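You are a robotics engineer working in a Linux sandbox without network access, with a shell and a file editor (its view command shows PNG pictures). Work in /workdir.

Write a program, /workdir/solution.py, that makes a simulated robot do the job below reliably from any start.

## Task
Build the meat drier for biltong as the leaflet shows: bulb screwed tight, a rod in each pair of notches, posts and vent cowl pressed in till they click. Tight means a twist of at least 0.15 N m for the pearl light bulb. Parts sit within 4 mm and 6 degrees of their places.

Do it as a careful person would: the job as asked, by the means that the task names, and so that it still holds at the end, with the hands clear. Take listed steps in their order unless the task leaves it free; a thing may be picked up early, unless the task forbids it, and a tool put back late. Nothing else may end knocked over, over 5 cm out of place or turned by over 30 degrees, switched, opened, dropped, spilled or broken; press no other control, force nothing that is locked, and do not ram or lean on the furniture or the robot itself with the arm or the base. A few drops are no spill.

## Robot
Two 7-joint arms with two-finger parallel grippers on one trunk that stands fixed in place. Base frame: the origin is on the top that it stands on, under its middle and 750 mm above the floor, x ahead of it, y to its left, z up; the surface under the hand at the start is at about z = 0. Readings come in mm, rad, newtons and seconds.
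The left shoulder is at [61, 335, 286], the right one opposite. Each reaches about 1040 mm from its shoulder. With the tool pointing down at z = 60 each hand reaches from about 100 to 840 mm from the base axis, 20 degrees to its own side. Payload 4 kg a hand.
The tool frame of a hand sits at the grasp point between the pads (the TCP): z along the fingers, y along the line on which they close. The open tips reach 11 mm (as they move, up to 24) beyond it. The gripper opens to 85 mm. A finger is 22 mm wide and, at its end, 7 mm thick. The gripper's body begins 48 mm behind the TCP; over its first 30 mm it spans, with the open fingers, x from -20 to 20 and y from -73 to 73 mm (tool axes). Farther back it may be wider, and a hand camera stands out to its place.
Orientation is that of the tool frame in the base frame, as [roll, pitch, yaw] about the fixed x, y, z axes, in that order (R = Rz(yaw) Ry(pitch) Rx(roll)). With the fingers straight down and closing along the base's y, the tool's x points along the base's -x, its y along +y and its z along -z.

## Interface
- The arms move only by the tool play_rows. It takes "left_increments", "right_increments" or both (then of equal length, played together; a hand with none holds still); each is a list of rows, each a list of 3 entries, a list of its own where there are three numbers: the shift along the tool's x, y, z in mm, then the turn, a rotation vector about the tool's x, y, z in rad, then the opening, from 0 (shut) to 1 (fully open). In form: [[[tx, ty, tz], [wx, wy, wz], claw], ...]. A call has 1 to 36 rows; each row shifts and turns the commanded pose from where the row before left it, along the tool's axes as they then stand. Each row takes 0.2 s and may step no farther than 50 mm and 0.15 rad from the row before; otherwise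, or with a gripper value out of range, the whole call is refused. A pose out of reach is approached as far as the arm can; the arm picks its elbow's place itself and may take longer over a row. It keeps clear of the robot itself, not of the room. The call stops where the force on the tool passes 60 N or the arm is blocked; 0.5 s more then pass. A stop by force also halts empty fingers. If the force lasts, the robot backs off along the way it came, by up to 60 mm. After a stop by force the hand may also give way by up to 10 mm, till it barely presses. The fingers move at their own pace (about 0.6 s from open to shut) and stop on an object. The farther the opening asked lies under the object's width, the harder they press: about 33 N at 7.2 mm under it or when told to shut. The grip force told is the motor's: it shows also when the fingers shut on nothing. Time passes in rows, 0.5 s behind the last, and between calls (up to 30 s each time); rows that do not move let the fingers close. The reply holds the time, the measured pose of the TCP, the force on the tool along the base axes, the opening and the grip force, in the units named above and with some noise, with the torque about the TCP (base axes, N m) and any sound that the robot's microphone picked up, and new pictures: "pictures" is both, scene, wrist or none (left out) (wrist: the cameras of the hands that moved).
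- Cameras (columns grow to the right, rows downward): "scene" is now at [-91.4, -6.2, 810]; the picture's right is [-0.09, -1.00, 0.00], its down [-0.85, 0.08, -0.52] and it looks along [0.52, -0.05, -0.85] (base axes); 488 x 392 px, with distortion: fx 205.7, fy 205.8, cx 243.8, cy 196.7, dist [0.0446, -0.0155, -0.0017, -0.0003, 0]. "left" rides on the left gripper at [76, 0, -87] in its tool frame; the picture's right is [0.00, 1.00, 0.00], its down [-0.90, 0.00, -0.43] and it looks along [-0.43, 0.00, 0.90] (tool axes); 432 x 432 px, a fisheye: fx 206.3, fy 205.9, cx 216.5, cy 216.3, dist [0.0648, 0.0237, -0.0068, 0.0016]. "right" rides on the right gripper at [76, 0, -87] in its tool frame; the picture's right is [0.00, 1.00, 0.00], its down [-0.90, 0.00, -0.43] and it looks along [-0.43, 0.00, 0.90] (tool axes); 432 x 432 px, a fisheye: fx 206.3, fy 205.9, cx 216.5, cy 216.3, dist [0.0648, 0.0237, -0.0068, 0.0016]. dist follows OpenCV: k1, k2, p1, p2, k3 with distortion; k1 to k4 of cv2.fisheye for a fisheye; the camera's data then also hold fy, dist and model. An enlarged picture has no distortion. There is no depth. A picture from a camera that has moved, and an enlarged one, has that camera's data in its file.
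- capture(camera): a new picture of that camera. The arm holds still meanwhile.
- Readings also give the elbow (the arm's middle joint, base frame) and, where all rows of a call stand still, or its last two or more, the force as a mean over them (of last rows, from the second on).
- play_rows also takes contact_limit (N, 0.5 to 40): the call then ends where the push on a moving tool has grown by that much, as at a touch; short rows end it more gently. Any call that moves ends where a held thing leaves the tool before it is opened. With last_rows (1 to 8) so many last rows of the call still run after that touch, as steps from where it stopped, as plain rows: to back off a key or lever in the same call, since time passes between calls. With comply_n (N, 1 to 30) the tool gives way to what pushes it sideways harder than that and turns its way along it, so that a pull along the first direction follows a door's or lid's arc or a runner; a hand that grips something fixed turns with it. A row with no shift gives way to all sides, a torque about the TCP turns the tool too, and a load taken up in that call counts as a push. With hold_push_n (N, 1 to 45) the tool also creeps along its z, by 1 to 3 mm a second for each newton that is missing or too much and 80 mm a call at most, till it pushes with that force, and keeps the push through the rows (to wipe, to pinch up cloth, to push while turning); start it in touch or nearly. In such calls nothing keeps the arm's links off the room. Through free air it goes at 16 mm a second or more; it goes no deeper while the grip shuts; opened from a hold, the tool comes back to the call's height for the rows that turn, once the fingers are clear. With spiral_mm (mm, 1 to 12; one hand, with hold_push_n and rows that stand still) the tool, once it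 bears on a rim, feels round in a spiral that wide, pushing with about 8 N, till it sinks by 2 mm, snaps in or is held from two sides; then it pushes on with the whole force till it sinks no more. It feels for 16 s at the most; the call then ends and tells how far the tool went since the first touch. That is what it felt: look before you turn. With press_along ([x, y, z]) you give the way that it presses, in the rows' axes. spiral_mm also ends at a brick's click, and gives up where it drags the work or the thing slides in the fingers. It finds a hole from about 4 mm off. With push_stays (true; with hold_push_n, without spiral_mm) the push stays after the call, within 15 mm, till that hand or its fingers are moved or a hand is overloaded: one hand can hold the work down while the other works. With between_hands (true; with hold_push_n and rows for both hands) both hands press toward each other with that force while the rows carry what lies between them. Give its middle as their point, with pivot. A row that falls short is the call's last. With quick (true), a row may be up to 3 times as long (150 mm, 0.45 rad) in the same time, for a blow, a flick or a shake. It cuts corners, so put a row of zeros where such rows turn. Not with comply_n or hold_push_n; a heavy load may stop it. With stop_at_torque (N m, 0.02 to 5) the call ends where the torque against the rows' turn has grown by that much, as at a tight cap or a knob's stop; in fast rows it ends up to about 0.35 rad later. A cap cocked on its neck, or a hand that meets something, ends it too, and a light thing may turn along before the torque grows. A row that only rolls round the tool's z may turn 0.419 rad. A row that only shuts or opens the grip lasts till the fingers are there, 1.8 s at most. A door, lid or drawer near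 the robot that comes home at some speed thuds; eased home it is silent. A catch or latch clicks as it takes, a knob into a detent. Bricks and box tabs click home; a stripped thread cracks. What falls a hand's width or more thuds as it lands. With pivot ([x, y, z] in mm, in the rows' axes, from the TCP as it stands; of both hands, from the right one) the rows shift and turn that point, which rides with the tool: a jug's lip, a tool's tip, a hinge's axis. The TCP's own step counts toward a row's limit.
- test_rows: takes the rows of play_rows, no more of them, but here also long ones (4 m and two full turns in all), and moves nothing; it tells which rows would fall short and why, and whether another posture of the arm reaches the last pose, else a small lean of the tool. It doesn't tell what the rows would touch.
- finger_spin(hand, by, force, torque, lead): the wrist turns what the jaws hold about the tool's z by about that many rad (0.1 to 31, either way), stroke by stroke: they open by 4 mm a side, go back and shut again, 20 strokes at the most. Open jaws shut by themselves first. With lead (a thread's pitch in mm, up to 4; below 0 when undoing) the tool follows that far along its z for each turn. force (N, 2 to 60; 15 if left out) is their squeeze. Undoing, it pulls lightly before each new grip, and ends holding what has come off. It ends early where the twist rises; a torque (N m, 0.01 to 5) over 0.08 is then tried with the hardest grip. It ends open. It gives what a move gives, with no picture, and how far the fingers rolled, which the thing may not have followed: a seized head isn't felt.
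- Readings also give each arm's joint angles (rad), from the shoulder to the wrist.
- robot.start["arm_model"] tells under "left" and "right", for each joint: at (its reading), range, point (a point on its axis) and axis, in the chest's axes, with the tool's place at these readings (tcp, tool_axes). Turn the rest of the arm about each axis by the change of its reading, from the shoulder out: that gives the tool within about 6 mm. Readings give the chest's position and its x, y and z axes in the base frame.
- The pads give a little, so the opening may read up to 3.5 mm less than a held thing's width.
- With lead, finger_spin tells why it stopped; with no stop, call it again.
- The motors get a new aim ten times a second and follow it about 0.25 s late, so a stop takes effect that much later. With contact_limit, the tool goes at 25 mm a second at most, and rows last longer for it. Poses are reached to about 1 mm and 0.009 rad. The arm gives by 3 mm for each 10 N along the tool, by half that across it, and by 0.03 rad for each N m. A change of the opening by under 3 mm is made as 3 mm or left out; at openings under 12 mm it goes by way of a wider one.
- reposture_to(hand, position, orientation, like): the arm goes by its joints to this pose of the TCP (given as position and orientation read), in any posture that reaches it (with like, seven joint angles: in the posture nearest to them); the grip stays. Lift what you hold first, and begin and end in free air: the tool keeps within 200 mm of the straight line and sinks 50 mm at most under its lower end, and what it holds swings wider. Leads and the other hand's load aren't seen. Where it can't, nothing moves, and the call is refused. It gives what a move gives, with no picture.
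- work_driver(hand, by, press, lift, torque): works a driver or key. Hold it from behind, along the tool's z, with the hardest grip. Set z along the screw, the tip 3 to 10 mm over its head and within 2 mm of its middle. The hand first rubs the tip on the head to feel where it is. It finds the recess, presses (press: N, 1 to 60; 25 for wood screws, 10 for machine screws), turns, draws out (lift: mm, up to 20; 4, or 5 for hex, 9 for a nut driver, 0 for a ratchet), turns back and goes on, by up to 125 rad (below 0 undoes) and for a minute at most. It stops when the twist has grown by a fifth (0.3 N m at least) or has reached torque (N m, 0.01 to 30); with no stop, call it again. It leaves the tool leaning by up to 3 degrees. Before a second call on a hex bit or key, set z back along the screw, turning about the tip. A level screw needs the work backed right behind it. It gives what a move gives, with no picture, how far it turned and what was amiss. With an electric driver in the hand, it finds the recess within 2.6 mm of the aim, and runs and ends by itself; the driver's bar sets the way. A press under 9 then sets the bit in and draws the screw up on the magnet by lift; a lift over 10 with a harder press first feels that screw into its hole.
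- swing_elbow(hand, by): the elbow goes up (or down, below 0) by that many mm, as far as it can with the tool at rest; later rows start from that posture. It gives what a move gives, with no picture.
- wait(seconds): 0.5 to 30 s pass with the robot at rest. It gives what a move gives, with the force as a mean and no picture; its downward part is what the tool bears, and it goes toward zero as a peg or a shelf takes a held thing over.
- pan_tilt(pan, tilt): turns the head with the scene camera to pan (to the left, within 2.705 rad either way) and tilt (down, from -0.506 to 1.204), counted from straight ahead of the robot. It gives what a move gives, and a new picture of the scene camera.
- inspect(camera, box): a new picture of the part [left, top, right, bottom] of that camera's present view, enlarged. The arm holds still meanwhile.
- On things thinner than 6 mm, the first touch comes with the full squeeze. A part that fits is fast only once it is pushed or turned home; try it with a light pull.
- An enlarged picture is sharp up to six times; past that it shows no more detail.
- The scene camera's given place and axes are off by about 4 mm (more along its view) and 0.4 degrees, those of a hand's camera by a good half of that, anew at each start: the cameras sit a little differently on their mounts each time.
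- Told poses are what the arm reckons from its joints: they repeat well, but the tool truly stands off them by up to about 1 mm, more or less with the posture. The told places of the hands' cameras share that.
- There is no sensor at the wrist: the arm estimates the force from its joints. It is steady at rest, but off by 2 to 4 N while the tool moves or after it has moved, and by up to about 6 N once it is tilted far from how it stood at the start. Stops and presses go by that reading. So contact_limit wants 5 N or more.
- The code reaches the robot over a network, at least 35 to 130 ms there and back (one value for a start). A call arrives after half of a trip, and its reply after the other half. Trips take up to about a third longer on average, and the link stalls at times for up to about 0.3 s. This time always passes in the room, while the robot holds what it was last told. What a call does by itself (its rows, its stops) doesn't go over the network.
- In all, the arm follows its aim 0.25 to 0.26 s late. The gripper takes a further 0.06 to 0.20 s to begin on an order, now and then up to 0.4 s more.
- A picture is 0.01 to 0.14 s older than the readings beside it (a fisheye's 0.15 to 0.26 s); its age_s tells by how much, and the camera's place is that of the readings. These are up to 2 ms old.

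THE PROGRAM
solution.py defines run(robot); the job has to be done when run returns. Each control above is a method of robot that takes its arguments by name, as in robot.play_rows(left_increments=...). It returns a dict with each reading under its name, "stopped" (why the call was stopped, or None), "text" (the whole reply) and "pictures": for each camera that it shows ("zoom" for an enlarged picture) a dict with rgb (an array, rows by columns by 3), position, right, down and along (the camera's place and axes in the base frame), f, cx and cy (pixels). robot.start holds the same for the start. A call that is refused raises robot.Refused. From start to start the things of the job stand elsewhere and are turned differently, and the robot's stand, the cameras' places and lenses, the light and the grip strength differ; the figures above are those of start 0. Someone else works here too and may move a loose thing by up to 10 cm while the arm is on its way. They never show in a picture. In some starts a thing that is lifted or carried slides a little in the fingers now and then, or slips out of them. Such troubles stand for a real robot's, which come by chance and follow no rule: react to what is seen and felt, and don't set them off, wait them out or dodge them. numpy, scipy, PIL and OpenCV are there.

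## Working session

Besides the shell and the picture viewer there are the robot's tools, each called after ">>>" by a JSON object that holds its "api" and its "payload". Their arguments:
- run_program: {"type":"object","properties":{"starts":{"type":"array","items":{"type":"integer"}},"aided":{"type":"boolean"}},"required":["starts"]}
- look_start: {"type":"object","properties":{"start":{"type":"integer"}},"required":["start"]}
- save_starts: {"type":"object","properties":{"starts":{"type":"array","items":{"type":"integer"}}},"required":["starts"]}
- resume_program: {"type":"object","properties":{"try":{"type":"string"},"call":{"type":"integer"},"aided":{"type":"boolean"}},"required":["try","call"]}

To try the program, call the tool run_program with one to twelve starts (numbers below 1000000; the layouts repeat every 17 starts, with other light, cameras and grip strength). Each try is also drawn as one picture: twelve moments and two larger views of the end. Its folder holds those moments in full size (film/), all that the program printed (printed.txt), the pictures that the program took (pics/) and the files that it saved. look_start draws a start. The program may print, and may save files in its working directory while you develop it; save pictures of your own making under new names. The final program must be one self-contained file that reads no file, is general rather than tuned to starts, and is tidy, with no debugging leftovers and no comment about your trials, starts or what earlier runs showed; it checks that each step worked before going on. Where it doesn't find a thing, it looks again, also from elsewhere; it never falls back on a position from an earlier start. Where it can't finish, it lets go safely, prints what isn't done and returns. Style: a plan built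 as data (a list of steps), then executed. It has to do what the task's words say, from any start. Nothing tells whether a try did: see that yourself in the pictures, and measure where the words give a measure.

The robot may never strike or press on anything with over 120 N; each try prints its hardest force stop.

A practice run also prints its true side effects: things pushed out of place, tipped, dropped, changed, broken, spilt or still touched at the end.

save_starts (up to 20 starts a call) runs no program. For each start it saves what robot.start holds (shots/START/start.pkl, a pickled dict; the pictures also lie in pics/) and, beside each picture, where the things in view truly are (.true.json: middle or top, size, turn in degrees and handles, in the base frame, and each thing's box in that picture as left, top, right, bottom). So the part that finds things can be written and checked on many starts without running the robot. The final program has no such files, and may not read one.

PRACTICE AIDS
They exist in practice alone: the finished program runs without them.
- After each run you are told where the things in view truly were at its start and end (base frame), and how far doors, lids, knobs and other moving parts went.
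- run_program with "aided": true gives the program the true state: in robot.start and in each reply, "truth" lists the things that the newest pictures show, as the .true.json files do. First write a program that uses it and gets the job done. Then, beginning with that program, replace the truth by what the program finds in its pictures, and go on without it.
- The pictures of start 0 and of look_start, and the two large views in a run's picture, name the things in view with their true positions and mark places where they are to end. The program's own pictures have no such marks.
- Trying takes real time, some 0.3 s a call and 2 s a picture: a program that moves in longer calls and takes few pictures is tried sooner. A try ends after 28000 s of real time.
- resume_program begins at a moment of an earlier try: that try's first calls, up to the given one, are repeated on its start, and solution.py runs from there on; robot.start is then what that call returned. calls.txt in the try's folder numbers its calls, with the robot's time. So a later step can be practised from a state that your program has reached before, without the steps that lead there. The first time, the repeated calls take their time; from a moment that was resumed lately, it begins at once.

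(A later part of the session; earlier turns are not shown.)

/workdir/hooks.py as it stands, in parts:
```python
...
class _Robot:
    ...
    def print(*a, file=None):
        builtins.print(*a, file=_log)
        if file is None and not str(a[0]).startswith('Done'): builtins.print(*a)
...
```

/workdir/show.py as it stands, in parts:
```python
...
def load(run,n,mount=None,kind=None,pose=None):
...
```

```bash
cd /workdir; cat src/f_seeker.py; cat hooks.py
```

```text
# ---------------------------------------------------------------- looking for the things

class Seeker(Mover):
    """Takes pictures and finds the things in them."""

    def __init__(self, robot):
        super().__init__(robot)
        self.lenses = {camera: Picture(robot.start['pictures'][camera], np.zeros(6)) for camera in ('scene', 'right')}
        self.hand_camera = inverse(self.arm.pose) @ self.lenses['right'].told

    def take(self, points=None, camera='right'):
        """A new picture, enlarged to the part that holds the points."""
        arm, lens = self.arm, self.lenses[camera]
        self.lenses['right'].told = arm.pose @ self.hand_camera
        pixels = np.array([(0, 0), lens.size]) if points is None else lens.project(points)
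        low, high = np.clip([pixels.min(0) - 5, pixels.max(0) + 5], 0, lens.size)
        half = max(*(high - low), 64) / 2
        if half < 150:
            middle = np.clip((low + high) / 2, half, lens.size - half)
            box = np.rint(np.r_[middle - half, middle + half]).astype(int).tolist()
            data = self.robot.inspect(camera=camera, box=box)['pictures']['zoom']
        else:
            data = self.robot.capture(camera=camera)['pictures'][camera]
        boxes = [(arm.pose @ pose, size) for pose, size in hand_boxes(np.clip(arm.width, 0, 85))]
        joints = arm.pose[:3, 3] - 140 * arm.pose[:3, 2], arm.wrist(arm.pose), arm.reply['right_elbow'], arm.shoulder
        for a, b in zip(joints, joints[1:]):
            boxes.append((moved(turn(swing(Z, b - a + 1e-6)), (a + b) / 2), np.array([45, 45, np.linalg.norm(b - a) / 2])))
        return Picture(data, lens.mount, boxes)

    def close_up(self, points, half):
        """An enlarged picture of that one of some points which is nearest to the hand's camera."""
        eye = apply(self.arm.pose, self.hand_camera[:3, 3])
        return self.take(points[np.linalg.norm(points - eye, axis=1).argmin()] + corners([-half] * 3, [half] * 3))

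    def shade(self, pictures, thing):
        """Tells the pictures which other things may hide a thing."""
        solids = [(other.pose, np.array(other.kind.solid)) for other in self.things
                  if other.kind.solid and other is not thing]
        for picture in pictures:
            picture.boxes = picture.arm_boxes + [(pose @ shift(*ends.mean(0)), (ends[1] - ends[0]) / 2)
                                                 for pose, ends in solids]

    def fit(self, thing, pictures, doubt, pose=None, pivot=None, shape=None):
        self.shade(pictures, thing)
        return locate(shape or thing.kind.shape, thing.pose if pose is None else pose, pictures, doubt, pivot)

    def view(self, target, distance, side=(0, 0, 0), yaw=None, thing=None):
        """Takes the hand's camera to where it sees a point from above, and from as far to one side as can be."""
        relief, arm, options = self.relief(), self.arm, []
        hiding = self.relief(without=thing)
        yaw = arm.split(arm.aim)[0] if yaw is None else yaw
        inward = unit((arm.shoulder - target) * (1, 1, 0))
        for bend, far in itertools.product((0, .25, .5, .9, -.4), (1, .8, 1.25, 1.6)):
            way = unit(Z + side + inward * bend)
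            line = target + way * spread(.2, 1, .02)[:, None] * distance * far
            cost = 4 * abs(bend) + 4 * abs(np.log(far)) + 3 * (hiding.gap(line, 5) < 0)
            for turned, share in itertools.product(range(-180, 180, 30), (0, .5, 1)):
                lean = swing(Z, way) * share
                pose = hand_pose((0, 0, 0), yaw + turned, lean)
                x, y, z = -way @ pose[:3, :3]
                askew = np.hypot(np.degrees(np.arctan2(x, z)) / 10, np.degrees(np.arctan2(y, z)) / 25)
                pose = moved(pose, line[-1] - apply(pose, self.hand_camera[:3, 3]))
                if askew < 2.2:
                    options.append((cost + askew ** 2 / 2 + np.linalg.norm(lean) / 30
                                    + abs(arm.split(pose)[0] - yaw) / 90, pose))
        for _, pose in sorted(options, key=lambda option: option[0]):
            if self.room(relief, pose, arm.opening) == 0 and relief.gap(apply(pose, hand_points(round(arm.opening))), 15) > 20:
                return self.travel(pose)
        raise Trouble('there is no place to look from')

    def views(self, target, radius, count, thing=None, first=90):
        """Pictures of what lies round a point, from some sides."""
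        pictures = []
        for azimuth in self.arm.bearing(target) + first + np.arange(count) * 360 / count:
            self.view(target, max(250, 110 + 2 * radius), .36 * turn(Z * azimuth)[:3, 0], thing=thing)
            eye = apply(self.arm.pose, self.hand_camera[:3, 3])
            pictures.append(self.take(apply(moved(turn(swing(Z, eye - target)), target), circle(radius, 0))))
        return pictures

    def survey(self, attempt=0):
        """Wide and enlarged pictures from along the whole board, with the hand turned anew at each attempt."""
        wide, enlarged = [], []
        yaw = (heading(self.board.pose) + 80) % 180 - 260 + (0, 70, -50)[attempt]
        for x in spread(-340, 340, 170):
            self.view(apply(self.board.pose, X * x), 470, yaw=yaw)
            wide.append(self.take())
            enlarged += [self.take(apply(self.board.pose, oblong(135, 130, 0, x * 1.08, y))) for y in (-100, 120)]
        return wide, enlarged

    def calibrate(self, pictures):
        """Works out how the hand's camera really sits on its mount, from views of the base."""
        mount = self.lenses['right'].mount
        pose = upright((*self.base.pose[:2, 3], BOARD_THICK + BASE_THICK), heading(self.base.pose))

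        def arrange(values):
            mount[:] = values[6:]
            return nudged(pose, values[:6])

        self.base.pose = solve(BASE_AND_HOLDER, pictures, arrange, (3, 3, .05, .02, .02, 1, 2, 2, 2, .3, .3, .3), 6)

    def sight_in(self):
        """Corrects the scene camera's pose so that it shows the things where the hand's camera has found them."""
        self.travel(hand_pose((420, -420, 420), -135))
        things = [thing for thing in self.things if thing.kind in (BOARD_KIND, BASE_KIND, LID_KIND, END_KIND, POST_KIND)]
        marks = [t.kind.shape.marks @ t.pose[:3, :3].T + np.outer((1, 1, 0), t.pose[:3, 3]) for t in things]
        lines, mount = Shape(marks=marks), self.lenses['scene'].mount
        pictures = [self.take(np.vstack(part)[:, 0], 'scene') for part in (marks, marks[1:2], marks[2:3], marks[3:])]
        self.shade(pictures, None)
        seen, _ = locate(lines, np.eye(4), pictures[:1], (4, 4, 6, .4, .4, .4), pictures[0].pose)
        change = inverse(pictures[0].told) @ inverse(seen) @ pictures[0].pose

        def arrange(values):
            mount[:] = np.r_[change[:3, 3], turn_of(change)] + values
            return np.eye(4)

        solve(lines, pictures, arrange, (4, 4, 6, .4, .4, .4), 2.5)

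    def candidates(self, thing, pictures, middle, half):
        """Poses that a thing may have in an oblong round a pose, for one way of resting after another."""
        kind = thing.kind
        step = max(3, (kind.token or kind.shape).radius / 22)
        places = apply(middle, lattice(*(spread(-h, h, step) for h in half), [0]))
        places[:, 2] = Relief([t for t in (self.board, self.base) if t and t is not thing]).height(places)
        yaws = turns(round(np.clip(kind.shape.radius / 2.2, 16, 48)))
        for rest in kind.rests:
            self.shade(pictures, thing)
            attitudes = [rest] if kind.round and rest[2, 2] > .99 else [yaw @ rest for yaw in yaws]
            if not kind.token:
                yield scan(kind.shape, pictures, places, attitudes, 5, 30, max(2.5, step * .6))
                continue
            spots = scan(kind.token, pictures, places, [frame(rest[:3, 3])], 3, 30)
            found = [narrow(kind.token, spot, pictures, (3, 3, 3, 0, 0, 0))[:3, 3] for spot in spots]
            yield [max((frame(place, attitude[:3, :3]) for attitude in attitudes),
                       key=lambda pose: rate(kind.shape, pose, pictures, 2, count=60)[0])
                   for spot, place in zip(spots, found) if abs(place[2] - spot[2, 3]) < 13]

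    def detect(self, thing, pictures, middle, half):
        """The poses at which pictures of an oblong round a pose seem to show a thing, the likeliest first."""
        kind, found = thing.kind, []
        tilt = min(10, 300 / kind.shape.radius) if kind.grasps else 0
        for guesses in self.candidates(thing, pictures, middle, half):
            fits = [self.fit(thing, pictures, (4, 4, 3, tilt, tilt, 4), guess) for guess in guesses]
            found += [(match, pose) for pose, match in fits if match > kind.sure and self.possible(thing, pose)]
            if any(match > kind.sure + .2 for match, _ in found):
                break
        return [levelled(kind, pose) for _, pose in sorted(found, key=lambda f: -f[0])]

    def hovering(self, kind, pose):
        """How far a thing at a pose would be above the board or the table."""
        body = apply(pose, kind.body)
        on_board = np.all(abs(apply(inverse(self.board.pose), body)[:, :2]) < BOARD_HALF, axis=1)
        return (body[:, 2] - BOARD_THICK * on_board).min()

    def possible(self, thing, pose):
        """Whether a thing can be at a pose: not sunk into the board, and not where another one is."""
        middle = apply(pose, thing.kind.shape.middle)
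        return self.hovering(thing.kind, pose) > -9 and not any(
            np.linalg.norm(other.middle - middle) < 12 for other in self.things
            if other is not thing and (other.seat is None or other.kind is thing.kind))

    def confirm(self, thing, unsure=False):
        """Looks at a thing from two sides and refines its pose; returns whether it is there."""
        shape = thing.kind.shape
        self.pictures = self.views(thing.middle, shape.radius + 20, 2, thing)
        tilt = min(6, 200 / shape.radius)
        pose, match = self.fit(thing, self.pictures, (3, 3, 3 if unsure else .4, tilt, tilt, tilt))
        if unsure:
            lowered = moved(thing.pose, -Z * self.hovering(thing.kind, thing.pose))
            resting, other = self.fit(thing, self.pictures, (6, 6, .4, tilt, tilt, tilt), lowered)
            pose, match = (resting, other) if other > .94 * match else (pose, match)
        if match < thing.kind.sure or not self.possible(thing, pose):
            return False
        thing.pose = levelled(thing.kind, pose)
        return True

    def seek(self, thing):
        """Finds a thing that is not where it was, first nearby and then all over the board and round it."""
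        near, thing.hidden = thing.middle * (1, 1, 0) + Z * 50, False
        for radius, count in ((140, 3), (260, 4), (None, 0), (None, 1)):
            if radius:
                pictures = self.views(near, min(radius + thing.kind.shape.radius / 2, 220), count, thing, 30)
                found = self.detect(thing, pictures, frame(near), (radius, radius))
            else:
                found = self.detect(thing, sum(self.survey(count), []), self.board.pose, np.add(BOARD_HALF, 170))
            for thing.pose in found[:3]:
                if self.confirm(thing, True):
                    return
        raise Lost(f'the {thing.kind.name} is nowhere to be seen')

    def find_board(self):
        for yaw, y in ((-135, -250), (-45, -400), (-180, 0)):
            self.move(hand_pose((420, y, 400), yaw), rest=1)
            pose, match = board_in([self.take(camera='scene'), self.take()])
            if match > BOARD_KIND.sure:
                self.board = Thing(BOARD_KIND, pose)
                return self.things.append(self.board)
        raise Lost('the board is nowhere to be seen')

    def find(self, kind, pictures, beyond):
        """Adds a thing that lies on the board or up to some way beyond it."""
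        thing = Thing(kind, self.board.pose)
        for attempt in range(3):
            pictures = sum(self.survey(attempt), []) if attempt else pictures
            found = self.detect(thing, pictures, self.board.pose, np.add(BOARD_HALF, beyond) + 60 * attempt)
            if found:
                thing.pose = found[0]
                self.things.append(thing)
                return thing
        raise Lost(f'the {kind.name} is nowhere to be seen')

    def find_all(self):
        """Finds the board and everything on and round it, and calibrates the cameras."""
        self.find_board()
        wide, enlarged = self.survey()
        self.board.pose = self.fit(self.board, wide, (8, 8, 0, 0, 0, 1))[0]
        self.base = self.find(BASE_KIND, wide + enlarged, 0)
        views = enlarged[:]
        for side, yaw in ((.45 * X, -90), (-.45 * X, -240), (.45 * Y, -170), (-.45 * Y, -20)):
            self.view(self.base.middle, 420, side, yaw + self.arm.bearing(self.base.middle) - 30)
            views.append(self.take(apply(self.base.pose, oblong(*np.add(BASE_HALF, 10), 0))))
        self.calibrate(views)
        self.board.pose = self.fit(self.board, wide + enlarged, (3, 3, 0, 0, 0, .5))[0]
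        self.find(LEAFLET_KIND, wide, (160, 250))
        for kind, beyond in ((LID_KIND, 60), (GUARD_KIND, 60), (COWL_KIND, 130)):
            self.find(kind, wide + enlarged, beyond)
        bulb, ring = self.find(BULB_KIND, wide + enlarged, 130), Thing(RING_KIND, self.board.pose)
        under_bulb = [shift(*bulb.pose[:2, 3], BOARD_THICK)] if bulb.pose[2, 2] > .9 else []
        for ring.pose in (under_bulb or self.detect(ring, wide + enlarged, self.board.pose, BOARD_HALF))[:1]:
            self.things.append(ring)
        stocks = []
        for board in (self.board.pose, self.board.pose @ turn(Z * 180)):
            parts = [Thing(kind, board @ pose) for kind, pose in STOCK]
            found = [self.fit(part, enlarged, (2, 2, 0, 1, 1, 1)) for part in parts]
            stocks.append((sum(match for _, match in found), board, parts, found))
        _, self.board.pose, parts, found = max(stocks, key=lambda stock: stock[0])
        for part, (pose, match) in zip(parts, found):
            part.pose = levelled(part.kind, pose) if match > part.kind.sure else part.pose
        self.things += parts
        self.unseen = 0
        for side, yaw in ((.3 * X, -60), (-.3 * X, -240)):
            self.view(self.base.middle, 200, side, yaw + self.arm.bearing(self.base.middle))
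            views.append(self.take(apply(self.base.pose, oblong(*np.add(BASE_HALF, 10), 0))))
        self.calibrate(views)
        self.sight_in()

# ======== development hooks
import sys as _sys, time as _time, pickle as _pickle, os as _os, traceback as _tb
np.set_printoptions(precision=1, suppress=True, linewidth=200)
_OPT = dict(%OPT%)
_S = dict(calls=0, pics=0, truth={}, t=0, depth=0, t0=_time.time())
_log = None
def _say(*a):
    print(f"{_S['calls']:4d} {_S['t']:6.1f}", ' ' * _S['depth'], *a, file=_log)
_B = upright((484.7, -94.9, 0), 135)
def _uv(p): return apply(inverse(_B), p)
def _pose(p): return f"{_uv(p[:3,3])} z{np.round(inverse(_B)[:3,:3]@p[:3,2],2).tolist()} h{heading(p)-135:.1f}"
_NAMES = {'bulb':'pearl light bulb','guard':'bulb guard','post':'corner post','end panel':'end panel','pane':'clear side pane','rod':'hanging rod','lid':'drier lid','cowl':'vent cowl','base':'drier base'}
def _err(kind, pose):
    T = _S['truth'].get(_NAMES.get(kind.name))
    if not T: return ''
    c = apply(pose, (kind.body.min(0) + kind.body.max(0)) / 2)
    t = min(T, key=lambda t: np.linalg.norm(c - t['centre']))
    return f"ERR{inverse(_B)[:3,:3]@(c - t['centre'])} tilt{t.get('tilt')}"
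class _Robot:
    def __init__(s, r): s.r = r; s.start = r.start; s.Refused = r.Refused
    def __getattr__(s, n):
        def f(**k):
            _fault(k)
            r = getattr(s.r, n)(**k); _S['calls'] += 1; _S['t'] = r.get('t', _S['t'])
            if r.get('truth'):
                T = {}
                for t in r['truth']: T.setdefault(t['name'], []).append(t)
                b = _S.get('builder'); seen = _S.setdefault('seen', {})
                for name, ts in T.items():
                    for t in ts:
                        c = np.array(t['centre']); old = seen.setdefault(name, [])
                        if not any(np.linalg.norm(c - o) < 4 for o in old):
                            mine = b and _S.get('busy') and _NAMES.get(_S['busy']) == name
                            if old and not mine and len(old) >= {'corner post': 4, 'end panel': 2, 'clear side pane': 2, 'hanging rod': 3}.get(name, 1):
                                o = min(old, key=lambda o: np.linalg.norm(c - o)); _say('MOVED', name, _uv(o), '->', _uv(c))
                            old.append(c)
                _S['truth'].update(T)
            if n not in ('capture', 'inspect'):
                text = r['text']; heard = [l for l in text.split('\n') if 'heard' in l or 'rolled' in l or 'strokes' in l or 'short' in l]
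                opts = {a: b for a, b in k.items() if 'increments' not in a and a not in ('hand','position','orientation','like')}
                rows = len(k.get('right_increments', []))
                if _OPT.get('moves', 1) or r['stopped'] or heard:
                    _say('.', n[:4], rows, opts or '', _uv(r['right_position']), 'w%.1f' % r['right_grip_width'], 'F', np.round(r['right_wrist_force']).astype(int).tolist(), 'J', np.round(r['right_joint angles'], 1).tolist(), (r['stopped'] or '').replace('the force on the tool changed by as much as was asked', 'TOUCH')[:90], *heard)
            return r
        return f
def _wrap(cls, name, show=lambda s, r, *a, **k: '', before=None):
    old = getattr(cls, name)
    def new(s, *a, **k):
        if before: _say('>', name, before(s, *a, **k))
        _S['depth'] += 1; t = _time.process_time()
        try: r = old(s, *a, **k)
        finally: _S['depth'] -= 1
        x = show(s, r, *a, **k)
        if x is not None: _say('<', name, x, '(%.0fs)' % (_time.process_time() - t))
        return r
    setattr(cls, name, new)
def _taken(s, r, *a, **k):
    _S['pics'] += 1; r.number = _S['pics']
    if _OPT.get('keep', 1):
        d = dict(r.data); d['rgb'] = cv2.imencode('.jpg', d['rgb'], [cv2.IMWRITE_JPEG_QUALITY, 95])[1]
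        _pickle.dump(dict(data=d, mount=r.mount.copy(), boxes=r.arm_boxes, tool=s.arm.pose, truth=_S['truth'], things=[(t.kind.name, t.pose) for t in s.things]), open(f'k{r.number:03d}.pkl', 'wb'))
_wrap(Seeker, 'take', _taken)
def _fitted(s, r, thing, pictures, doubt, pose=None, pivot=None, shape=None):
    sn = next(n for n, v in globals().items() if v is (shape or thing.kind.shape))
    _pickle.dump(dict(call=_S['calls'], shape=sn, kind=thing.kind.name, guess=thing.pose if pose is None else pose, pose=r[0], q=r[1], doubt=doubt, pivot=pivot, pics=[p.number for p in pictures], mounts=[p.mount.copy() for p in pictures]), open('fits.pkl', 'ab'))
    _S['fits'] = _S.get('fits', 0) + 1
    return f"#{_S['fits']-1} {sn} q{r[1]:.2f} {_pose(r[0])} {_err(thing.kind, r[0])}"
_wrap(Seeker, 'fit', _fitted)
_wrap(Seeker, 'calibrate', lambda s, r, *a: f"{np.round(s.lenses['right'].mount,2).tolist()} {_pose(s.base.pose)}")
_wrap(Seeker, 'sight_in', lambda s, r: f"{np.round(s.lenses['scene'].mount,2).tolist()}")
_wrap(Seeker, 'detect', lambda s, r, t, *a: f"{t.kind.name} {len(r)} " + (f"{_pose(r[0])} {_err(t.kind, r[0])}" if r else ''))
_wrap(Seeker, 'seek', before=lambda s, t: t.kind.name)
_wrap(Builder, 'choose', lambda s, r, *a: str(np.round(r, 1).tolist()))
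def _looked(s, r, pictures=(), doubt=1):
    b = s.held.kind.body; d = np.linalg.norm(apply(r, b) - apply(s.grip, b), axis=1).max()
    _pickle.dump(dict(call=_S['calls'], kind=s.held.kind.name, tool=s.arm.pose, old=s.grip, new=r, width=s.arm.width, fit=_S['fits'] - 1, doubt=doubt, truth=_S['truth'].get(_NAMES[s.held.kind.name])), open('looks.pkl', 'ab'))
    return f"check_grip {'SLID' if d > 6 else ''} grip {r[:3,3]} {turn_of(r @ s.held.kind.grasps[0])} {_err(s.held.kind, s.arm.pose @ r)}"
_wrap(Builder, 'look_at_grip', _looked)
_init = Builder.__init__
def _keep(s, robot): _S['builder'] = s; _init(s, robot)
Builder.__init__ = _keep
_dice = np.random.default_rng(int(_time.time()))
def _fault(k):
    b = _S.get('builder'); rows = k.get('right_increments')
    if not (_OPT.get('faults') and b and b.held and rows and len(rows) > 1 and 'hold_push_n' not in k): return
    if b.held.kind.name not in _OPT.get('on', b.held.kind.name) or b.hovering(b.held.kind, b.held.pose) > 70: return
    if np.linalg.norm(np.sum([r[0] for r in rows], 0)) < 10 or rows[0][0][2] > 1.5 and abs(rows[0][0][0]) < .5: return
    if _dice.random() < _OPT['faults']:
        i = _dice.integers(len(rows) - 1); rows[i][2] = (b.held.kind.width + 1.5) / 85
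        _say('FAULT in row', i, 'of', len(rows))
_wrap(Builder, 'insert', lambda s, r, step, *a: f"height {s.height(step):.1f}", lambda s, *a: '')
_wrap(Builder, 'standing', lambda s, r, *a: None if r == np.inf else f'{r:.1f}')
_wrap(Builder, 'line_up', lambda s, r, a, b, d: 'again' if d > 1 else None)
_wrap(Builder, 'press', lambda s, r, step: f"{r} height {s.height(step):.1f}")
_wrap(Builder, 'screw', lambda s, r, step: f"{r} height {s.height(step):.1f}")
for _n in ('pick', 'bring', 'release', 'recover', 'put_aside'): _wrap(Builder, _n, lambda *a, **k: None, lambda *a, **k: '')
def _state(s):
    return dict(things=[(t.kind.name, t.pose, t.seat) for t in s.things], mounts={c: l.mount for c, l in s.lenses.items()}, hand_camera=s.hand_camera, lenses={c: l.data for c, l in s.lenses.items()}, aim=s.arm.aim, opening=s.arm.opening, start=s.robot.start, calls=_S['calls'])
_wrap(Builder, 'pane_depth', lambda s, r: f'{r:.0f}')
_move = Builder.move
def _moving(s, *a, **k):
    if s.held: _S['busy'] = s.held.kind.name
    return _move(s, *a, **k)
Builder.move = _moving
def _begin(s, step):
    _S['busy'] = None
    n = [p is step for p in PLAN].index(True)
    _pickle.dump(dict(_state(s), step=n), open(f'state{n:02d}.pkl', 'wb'))
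    return f"==================== {n} {step.words} real {_time.time()-_S['t0']:.0f}s"
def _built(s, r, step):
    p = [t for t in s.things if t.seat is step.seat][0]; m, t = offset(p.kind, p.pose, s.base.pose @ step.seat)
    return f"DONE {step.words} miss {m} tilt {t:.1f}"
_wrap(Builder, 'build', _built, _begin)
_run = run
def run(robot):
    global _log, print, PLAN
    _log = open('log.txt', 'w', buffering=1)
    robot = _Robot(robot)
    import builtins
    def print(*a, file=None):
        builtins.print(*a, file=_log)
        if file is None and not str(a[0]).startswith('Done'): builtins.print(*a)
    try:
        if _OPT.get('resume'):
            st = _pickle.load(open(_OPT['resume'], 'rb')); now = robot.start; robot.start = st['start']; _S['calls'] = st['calls']
            def ready(s):
                kinds = {k.name: k for k in globals().values() if isinstance(k, Kind)}
                s.things = [Thing(kinds[n], p, seat) for n, p, seat in st['things']]
                s.board, s.base = s.things[:2]; s.unseen = 0
                for c in s.lenses: s.lenses[c].mount[:] = st['mounts'][c]
                s.arm.read(robot.wait(seconds=.5)); s.arm.aim = s.arm.pose; s.arm.opening = st['opening']
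            Builder.get_ready = ready; Builder.find_all = lambda s: None
            old = Builder.build
            Builder.build = lambda s, step: old(s, step) if [p is step for p in PLAN].index(True) >= st['step'] else None
        if _OPT.get('until') is not None: PLAN = PLAN[:_OPT['until']]
        _run(robot)
    except Exception:
        print(_tb.format_exc())
    print(f"real {_time.time()-_S['t0']:.0f}s cpu {_time.process_time():.0f}s calls {_S['calls']} pics {_S['pics']}")
```

```bash
cd /workdir; cat src/g_builder.py src/h_plan.py
```

```text
# ---------------------------------------------------------------- handling the parts

@dataclass
class Step:
    """One part to build in. Poses are in the base's frame."""
    words: str
    kind: Kind
    seat: np.ndarray            # where the part ends
    entry: float                # how far above its seat it is lined up
    inside: float               # the height above its seat below which it can only be on its way in
    guide: Shape                # what it is lined up by
    fasten: str = None          # the Builder's method that makes it fast
    outside: np.ndarray = None  # for a panel, the side of the frame on which it is raised


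class Builder(Seeker):
    """Picks the parts up and builds them in."""

    def way_in(self, kind, hold):
        """How far back from a grasp the finger tips are clear of the part."""
        body = apply(inverse(hold), kind.body)
        return finger_tip(kind.gap) + 12 - body[abs(body[:, 0]) < 25, 2].min()

    def grasp_costs(self, part, pose, holds, relief, lift=0):
        """What it costs to hold a part at a pose, for each of some grasps and each turn that leaves it the same."""
        kind = part.kind
        costs, yaws = np.full((2, len(holds), len(kind.alike)), np.inf)
        for row, hold in enumerate(holds):
            back = shift(0, 0, -self.way_in(kind, hold))
            for column, same in enumerate(kind.alike):
                tool = pose @ same @ hold
                cost = 0
                for hand, opening in ((tool, kind.gap), (tool, kind.width), (tool @ back, kind.gap),
                                      (moved(tool, Z * lift), kind.width)):
                    cost = cost if cost == np.inf else max(cost, self.room(relief, hand, opening))
                if cost < np.inf:
                    yaws[row, column], lean = self.arm.split(tool)
                    costs[row, column] = cost + lean @ lean / 1600 + 4 * abs(tool[2, 1])
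        rank = np.sqrt(np.arange(len(holds)) / len(holds))
        return costs + rank[:, None], np.where(costs < np.inf, yaws, 0)

    def choose(self, taking, setting):
        """The cheapest grasp with the turns at which the part is taken and set, given the costs of both."""
        (first, first_yaws), (last, last_yaws) = taking, setting
        now = self.arm.split(self.arm.aim)[0]
        total = ((first + abs(first_yaws - now) / 900)[:, :, None] + last[:, None]
                 + abs(first_yaws[:, :, None] - last_yaws[:, None]) / 200)
        return total.min(), *np.unravel_index(total.argmin(), total.shape)

    def pick(self, part, hold):
        kind = part.kind
        back = shift(0, 0, -self.way_in(kind, hold))
        self.travel(part.pose @ hold @ back)
        self.move(opening=kind.gap, rest=2)
        tilt = min(3, 60 / kind.shape.radius)
        pose, match = self.fit(part, [self.take(self.in_view(part))], (2, 2, .3, tilt, tilt, 0 if kind.round and
                                                                       part.pose[2, 2] > .9 else tilt))
        if match > kind.sure * .7:
            part.pose = pose
        elif not part.hidden:
            part.hidden = True
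            raise Trouble(f'the {kind.name} does not show where it was')
        part.hidden, tool = False, part.pose @ hold
        self.place_tool(tool @ back, Z * -back[2, 3])
        if self.move(self.arm.aim @ inverse(back), step=6, contact_limit=10):
            self.move(self.arm.aim @ back)
            raise Trouble(f'the fingers met something on their way to the {kind.name}')
        self.move(opening=max(kind.width - 8, 0), rest=1)
        if abs(self.arm.width - kind.width) > min(3.5, kind.width / 2):
            self.move(opening=kind.gap, rest=1)
            self.move(self.arm.aim @ back)
            raise Trouble(f'the fingers did not close on the {kind.name}')
        off = inverse(self.arm.pose) @ tool
        self.held, self.grip_width, self.source = part, self.arm.width, part.pose
        self.grip = moved(turn(Y * turn_of(off)[1]), off[:3, 3] * (1, 0, 1)) @ inverse(hold)
        self.first_grip, part.pose = self.grip, self.arm.pose @ self.grip

    def in_view(self, part, margin=8):
        """The corners of a box round a part."""
        return apply(part.pose, corners(part.kind.body.min(0) - margin, part.kind.body.max(0) + margin))

    def place_tool(self, goal, point):
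        """Goes to a pose, and makes up for the arm's coarse steps so that a point in the tool frame is right."""
        if self.move(goal, step=20, rest=1, contact_limit=20):
            raise Trouble('something is in the way')
        for _ in range(3):
            miss = apply(goal, point) - apply(self.arm.pose, point)
            if abs(miss[:2]).max() < .55:
                break
            self.move(moved(self.arm.aim, miss * (1, 1, 0)), rest=1)

    def between_pads(self, grip):
        """Whether the held part would touch both pads if it sat in the fingers like that."""
        x, y, z = apply(grip, self.held.kind.body).T
        y = y[(abs(x) < 12) & (z > -15) & (z < 25)]
        return len(y) > 0 and max(abs(y.max() - self.arm.width / 2), abs(y.min() + self.arm.width / 2)) < 2.5

    def pane_depth(self):
        """How far behind the TCP a held pane's edge is, by how wide its tint shows in front of the grey pads."""
        rays = apply(self.arm.pose, lattice(spread(29, 42, .25), np.arange(-6, 6, .04), [-33]))
        picture = self.take(rays)
        red, green, _ = picture.at(cv2.GaussianBlur(picture.rgb, (0, 0), 1), picture.project(rays)).T + 10
        tint = np.median(np.log(green / red).reshape(-1, 300), axis=0)
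        band = np.flatnonzero(tint > np.percentile(tint, 35) + .035)
        return 84 - 54 * 3 / (np.ptp(band) * .04) if len(band) > 25 else np.inf

    def likelier(self, pictures, fit, other):
        """Of two fits of the held part, the first, unless the other is clearly better and between the pads."""
        shape, (pose, match), (rival, better) = self.held.kind.shape, fit, other
        gain = evidence(shape, rival, pictures) - max(evidence(shape, pose, pictures), 15)
        clear = better > match + .12 or gain > 30 and better > match - .08
        return other if clear and self.between_pads(inverse(self.arm.pose) @ rival) else fit

    def look_at_grip(self, pictures=(), doubt=1):
        """How the held part now sits in the fingers, as the cameras show it."""
        part, tool, shape = self.held, self.arm.pose, self.held.kind.shape
        pictures = [*pictures, self.take(self.in_view(part)), self.take(self.in_view(part, 25), 'scene')]
        first = part.pose
        if part.kind is PANE_KIND:
            pictures.append(self.close_up(apply(part.pose, part.kind.body), 11))
            drop = -apply(self.grip, Z * PANEL_HEIGHT)[2] - self.pane_depth()
            first = moved(first, tool[:3, 2] * min(drop, 35)) if drop > 8 else first
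        pivot, roll = tool @ shift(0, 0, 8), 2 if part.kind is BULB_KIND else .2
        tilt = min(15, 30000 / shape.radius ** 2) * doubt
        near, wide = (.7 * doubt, .4, doubt, roll, tilt / 5, roll), (2, .4, 8, roll, min(tilt, 20), roll)
        fit = self.likelier(pictures, self.fit(part, pictures, near, first, pivot),
                            self.fit(part, pictures, wide, moved(first, -Z * 8), pivot))
        level = moved(fit[0], tool[:3, 2] * ((part.pose - fit[0])[:3, 3] @ tool[:3, 2]))
        axis = level[:3, 2] if level[2, 2] > .9 else Z
        dropped = max((moved(level, -axis * by) for by in spread(0, 51, .75)),
                      key=lambda guess: evidence(shape, guess, pictures))
        pose, match = self.likelier(pictures, fit, self.fit(part, pictures, near, dropped, pivot))
        return inverse(tool) @ (pose if match > part.kind.sure / 2 else first)

    def take_up(self, grip):
        self.grip, self.held.pose = grip, self.arm.pose @ grip

    def has_slid(self, doubt=1):
        """Looks at the held part; if it has slid in the fingers, takes up how it now sits."""
        grip, body = self.look_at_grip((), doubt), self.held.kind.body
        slid = np.linalg.norm(apply(grip, body) - apply(self.grip, body), axis=1).max() > 6
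        if slid:
            self.take_up(grip)
        return slid

    def is_over(self, pose):
        return np.linalg.norm(offset(self.held.kind, self.held.pose, pose)[0][:2]) < 8

    def carry(self, goal):
        """Takes the held part to a pose, low and slowly, and looks at it on the way.

        After a touch it backs off, and goes on higher unless the part is seen to hang lower."""
        part, relief, clearance = self.held, self.relief(), 13
        for _ in range(8):
            cloud = np.vstack([hand_points(round(part.kind.width)), apply(self.grip, part.kind.body[::3])])
            legs = route(self.arm, relief, self.board.pose, cloud, goal @ inverse(self.grip), clearance, True)
            for leg in legs:
                if self.move(*leg, step=20, arc=6, rest=1, contact_limit=10):
                    self.move(moved(self.arm.behind, Z * 8), step=10, rest=1, contact_limit=15)
                    clearance += 0 if self.has_slid(3) else 14
                    break
                if leg is legs[-1]:
                    return
                if self.has_slid():
                    break
            if self.is_over(self.source) and self.grip[2, 3] > self.first_grip[2, 3] + 10:
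                raise Trouble(f'the {part.kind.name} has slid in the fingers')
        raise Trouble(f'the {part.kind.name} does not get through')

    def bring(self, step, seat):
        """Takes the held part to above its seat. A panel goes up outside the frame, leaning towards it."""
        part, above = self.held, moved(seat, Z * step.entry)
        if self.is_over(seat):
            self.move(moved(self.arm.aim, Z * (above[2, 3] - part.pose[2, 3])), step=15)
        elif step.outside is None:
            self.carry(above)
        else:
            outside = self.base.pose[:3, :3] @ step.outside
            self.carry(moved(seat, 35 * outside + 10 * Z))
            self.has_slid()
            leaning = frame(seat[:3, 3] + 35 * outside, (turn(np.cross(outside, Z) * 5) @ seat)[:3, :3])
            for height in (10, step.entry + 5):
                self.move(moved(leaning, Z * height) @ inverse(self.grip), step=25, rest=1)
            if self.has_slid():
                self.move(moved(leaning, Z * height) @ inverse(self.grip), step=25)
            self.move(above @ inverse(self.grip), step=25, rest=1)

    def locate_base(self, guide, pictures):
        """Refines the base's pose by a shape in its frame, and with it those of the parts that are built in."""
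        old, shifts = self.base.pose, lattice(spread(-8, 8, 1), spread(-8, 8, 1), [0])
        self.shade(pictures, self.base)
        scores = rate(guide, old, pictures, .7, shifts=shifts, count=200) - .008 * np.linalg.norm(shifts, axis=1)
        pose, match = self.fit(self.base, pictures, (1, 1, .5, 0, 0, .8), moved(old, shifts[scores.argmax()]), shape=guide)
        if match > .3:
            self.base.pose = pose
            for thing in self.things:
                if thing.seat is not None:
                    thing.pose = pose @ inverse(old) @ thing.pose
        return match > .3

    def line_up(self, step, same, doubt):
        """Holds the part right above its seat, as the cameras show both."""
        part = self.held
        heights = apply(step.seat @ same, part.kind.body)[:, 2]
        lowest = part.kind.body[heights < heights.min() + 6]
        pictures = [self.close_up(apply(part.pose, lowest), 16)]
        if step.guide:
            pictures.append(self.take(apply(self.base.pose, step.guide.marks[:, 0])))
            self.locate_base(step.guide, pictures)
        self.take_up(self.look_at_grip(pictures, doubt))
        above = moved(self.base.pose @ step.seat @ same, Z * step.entry)
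        self.place_tool(above @ inverse(self.grip), apply(self.grip, lowest.mean(0)))

    def height(self, step):
        """How far the held part is above its seat."""
        return offset(step.kind, self.held.pose, self.base.pose @ step.seat)[0][2]

    def insert(self, step, same):
        """Lowers the held part into its seat until it touches, and lines it up anew where it touches too soon."""
        for attempt in range(5):
            self.line_up(step, same, 1 + attempt)
            for end, pace, limit in ((step.entry - 25, 3, 7), (15, 8, 15), (-12, 3, 9)):
                way = self.height(step) - max(end, -12)
                if way > 0 and self.move(moved(self.arm.aim, -Z * way), step=pace, contact_limit=limit):
                    break
            if self.height(step) < step.inside:
                if not step.fasten and self.height(step) > 2:
                    self.move(rest=4, hold_push_n=10, press_along=(-self.arm.pose[2, :3]).tolist())
                return
            self.move(moved(self.arm.aim, Z * (step.entry - self.height(step))), step=10, rest=1)
        raise Trouble(f'the {step.kind.name} does not go in')

    def press(self, step):
        self.move(rest=9, hold_push_n=25)
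        return 'snap' in self.arm.said or 'click' in self.arm.said

    def screw(self, step):
        part, self.held = self.held, None
        for _ in range(3):
            self.arm.call('finger_spin', by=20, force=15, torque=.25, lead=3.6)
            if self.arm.reply['stopped'] or 'torque asked for' in self.arm.reply['text']:
                break
        self.held, part.pose = part, self.arm.pose @ self.grip
        return 'torque asked for' in self.arm.reply['text']

    def release(self):
        part, self.held = self.held, None
        self.move(opening=part.kind.gap, rest=1)
        self.move(self.arm.aim @ shift(0, 0, -self.way_in(part.kind, inverse(self.grip))), step=20)

    def lower(self, most):
        """Lowers the held part until it touches, and lets go of it there."""
        self.move(moved(self.arm.aim, -Z * most), step=4, contact_limit=7)
        self.release()

    def set_down(self, goal):
        """Puts the held part down at a pose."""
        if not self.is_over(goal):
            self.carry(moved(goal, Z * 30))
            self.take_up(self.look_at_grip())
        height = offset(self.held.kind, self.held.pose, goal)[0][2]
        goal = nearest_alike(self.held.kind, goal, self.held.pose)
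        self.place_tool(moved(goal, Z * height) @ inverse(self.grip), self.grip[:3, 3])
        self.lower(height + 15)

    def put_aside(self, thing):
        """Moves a thing to a roomy spot on the board; returns whether there is a way to."""
        kind, relief = thing.kind, self.relief(thing)
        taking = self.grasp_costs(thing, thing.pose, kind.grasps, relief, 25)
        for spot in relief.clearings(self.board.pose, thing.middle)[:3 * bool(taking[0].min() < np.inf)]:
            goals = [upright(spot, yaw) @ shift(*-thing.middle[:2], -apply(thing.pose, kind.body)[:, 2].min())
                     @ thing.pose for yaw in (0, 90, 180, 270)]
            choices = [self.choose(taking, self.grasp_costs(thing, goal, kind.grasps, relief, 15)) for goal in goals]
            (cost, index, first, last), goal = min(zip(choices, goals), key=lambda pair: pair[0][0])
            if cost < np.inf:
                thing.pose = thing.pose @ kind.alike[first]
                self.pick(thing, kind.grasps[index])
                self.set_down(goal @ kind.alike[last])
                return True
        return False

    def make_room(self, part):
        """Moves a part that can't be taken to its seat from where it lies, or else a loose part next to it."""
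        loose = [thing for thing in self.things if thing.seat is None and thing is not part
                 and thing.kind in (GUARD_KIND, COWL_KIND, LID_KIND)]
        gaps = {thing: np.linalg.norm(apply(thing.pose, thing.kind.body) - part.middle, axis=1).min() for thing in loose}
        for thing in [part] + sorted((thing for thing in loose if gaps[thing] < 120), key=gaps.get):
            if thing is not part and not self.confirm(thing):
                self.seek(thing)
            if self.put_aside(thing):
                return
        raise Trouble(f'the hand has no room at the {part.kind.name}')

    def handle(self, step, part, resting):
        """Takes a part from where it is to its seat and makes it fast if the grasp allows; returns whether it is."""
        kind, seat, relief = part.kind, self.base.pose @ step.seat, self.relief(part)
        holds = kind.grasps[:1] if resting else kind.grasps
        setting = self.grasp_costs(part, seat, holds, relief, step.entry)
        cost, index, first, last = self.choose(self.grasp_costs(part, part.pose, holds, relief, 25), setting)
        if cost == np.inf:
            return self.make_room(part)
        part.pose = part.pose @ kind.alike[first]
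        self.pick(part, holds[index])
        self.arm.said = ''
        if not resting:
            self.bring(step, seat @ kind.alike[last])
            self.insert(step, kind.alike[last])
        fast = step.fasten and angle(self.arm.pose[:3, 2], -Z) < 4 and getattr(self, step.fasten)(step)
        self.release()
        return fast

    def standing(self, step, part):
        """How far above its end place a part stands in its seat, by the last pictures; infinite if it isn't in it."""
        if np.linalg.norm(offset(part.kind, part.pose, self.base.pose @ step.seat)[0]) > 40:
            return np.inf
        free = quality(part.kind.shape, part.pose, self.pictures)
        if step.guide:
            self.locate_base(step.guide, self.pictures)
        seat = nearest_alike(part.kind, self.base.pose @ step.seat, part.pose)
        fits = [self.fit(part, self.pictures, (1.5, 1.5, 1, .4, .4, .4), moved(seat, Z * rise))
                for rise in (0, max(offset(part.kind, part.pose, seat)[0][2], 6))]
        pose, match = fits[int(fits[1][1] * .9 > fits[0][1])]
        miss, _ = offset(part.kind, pose, seat)
        if match < .8 * free or np.linalg.norm(miss[:2]) > 3.5:
            return np.inf
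        part.pose = pose
        return miss[2]

    def build(self, step):
        """Does one step, over again where it goes wrong, until the part is seen in its seat."""
        part = next(thing for thing in self.things if thing.kind is step.kind and thing.seat is None)
        fast = False
        for attempt in range(9):
            try:
                if not self.confirm(part, attempt > 0):
                    self.seek(part)
                height = self.standing(step, part)
                if (fast or not step.fasten) and height < 3:
                    part.seat = step.seat
                    return
                fast = False
                fast = self.handle(step, part, step.fasten and height < step.inside)
            except Trouble as trouble:
                print(f'{step.words}: {trouble}')
                self.recover()
        raise Lost(f'the {part.kind.name} could not be built in')

    def recover(self):
        """Puts what is held back, or else down where it is, and draws the hand back."""
        for _ in range(2):
            with suppress(Trouble):
                if self.held:
                    self.has_slid(2)
                    return self.set_down(self.source)
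        with suppress(Trouble):
            if self.held:
                return self.lower(self.hovering(self.held.kind, self.held.pose) + 15)
        self.move(self.arm.aim @ shift(0, 0, -60), step=10, contact_limit=15)

    def clear_off(self):
        """Leaves the hand empty and well above everything."""
        if self.held:
            self.recover()
        self.move(moved(self.arm.aim, Z * max(400 - self.arm.aim[2, 3], 0)), step=20, contact_limit=15)
# ---------------------------------------------------------------- the plan

PLAN = [
    Step('screw in the bulb', BULB_KIND, shift(0, 0, 55.5), 25, 14, BASE, 'screw'),
    Step('set the guard over the bulb', GUARD_KIND, shift(), 84, 8, BASE),
    *(Step(f'press in post {number}', POST_KIND, shift(x, y, -HOLE_DEPTH), HOLE_DEPTH + 6, 11, BASE, 'press')
      for number, (x, y) in enumerate(HOLES, 1)),
    *(Step(f'slide in end panel {number}', END_KIND, upright(90 * side, 90), 207, 15, FRAME, outside=side)
      for number, side in enumerate((X, -X), 1)),
    *(Step(f'slide in clear pane {number}', PANE_KIND, frame(60 * side), 207, 30, FRAME, outside=side)
      for number, side in enumerate((Y, -Y), 1)),
    *(Step(f'lay rod {number} in its notches', ROD_KIND, shift(0, y) @ tipped(90, PANEL_HEIGHT - NOTCH_DEPTH + 4),
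           30, 15, FRAME) for number, y in enumerate(NOTCHES, 1)),
    Step('set the lid on the posts', LID_KIND, shift(0, 0, LID_LEVEL), 15, 6, None),
    Step('press in the vent cowl', COWL_KIND, shift(0, 0, LID_LEVEL + 23), 16, 8, TOP, 'press'),
]


def run(robot):
    builder, steps = Builder(robot), list(PLAN)
    try:
        builder.get_ready()
        builder.find_all()
        while steps:
            builder.build(steps[0])
            print(f'Done: {steps.pop(0).words}')
    except (Trouble, Lost, robot.Refused) as problem:
        print(f'Stopped, because {problem}. Not done: {"; ".join(step.words for step in steps)}')
    with suppress(Trouble, robot.Refused):
        builder.clear_off()
```

```bash
cd /workdir; (dmesg 2>/dev/null | tail -5); cat /sys/fs/cgroup/memory.events 2>/dev/null; cat /sys/fs/cgroup/memory.max /sys/fs/cgroup/memory.peak 2>/dev/null; python3 - <<'E'
import pickle, cv2, glob
for f in sorted(glob.glob('runs/031_start50/k0*.pkl')):
    d = pickle.load(open(f,'rb'))['data']; print(f[-8:], cv2.imdecode(d['rgb'],1).shape, end='; ')
E
echo; tail -3 runs/031_start50/calls.txt; cat runs/031_start50/printed.txt | head; python3 rep.py 031 900
```

```text
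k001.pkl (392, 488, 3); k002.pkl (432, 432, 3); k003.pkl (432, 432, 3); k004.pkl (432, 432, 3); k005.pkl (432, 432, 3); k006.pkl (432, 432, 3); k007.pkl (432, 432, 3); k008.pkl (432, 432, 3); k009.pkl (432, 432, 3); k010.pkl (432, 432, 3); k011.pkl (432, 432, 3); k012.pkl (432, 432, 3); k013.pkl (432, 432, 3); k014.pkl (432, 432, 3); k015.pkl (432, 432, 3); k016.pkl (432, 432, 3); k017.pkl (432, 432, 3); k018.pkl (432, 432, 3); k019.pkl (432, 432, 3); k020.pkl (432, 432, 3); k021.pkl (432, 432, 3); 
33 54.4 s inspect
34 59.9 s play_rows
35 60.0 s inspect
031_start8 done 15 
031_start34 done 15 
031_start36 done 15 
031_start37 done 15 0:slid | 1:MOVED guard,"the guard does not show where it was",seek,repick | 2:E[-1,-1,-5],again | 8:again,again | 14:repick
031_start38 done 15 0:seek,slid | 9:E[3,1,0],E[3,0,1] | 14:aside,repick
031_start41 done 15 0:slid | 2:E[1,0,42],MOVED rod,E[-40,13,30],E[-42,14,34],again,E[-41,14,38],again,E[-41,16,40],again,E[-41,16,41],again,"the post does not go in",E[-40,17,42],touch,slid,E[-28,9,49],touch,E[-25,8,48],MOVED rod,touch,slid,repick | 4:slid,repick | 5:reach,slid | 10:seek
031_start46 done 15 5:reach
031_start48 done 15 0:seek,"the bulb does not show where it was",repick | 5:reach | 7:slid,"the end panel has slid in the fingers",repick | 9:slid | 14:thud,"the cowl slipped out of the fingers",repick
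031_start49 done 15 1:MOVED leaflet | 14:aside,repick,E[-3,3,0],E[-4,3,0],E[-3,2,1],E[-3,2,0]
031_start50 done 0 
```

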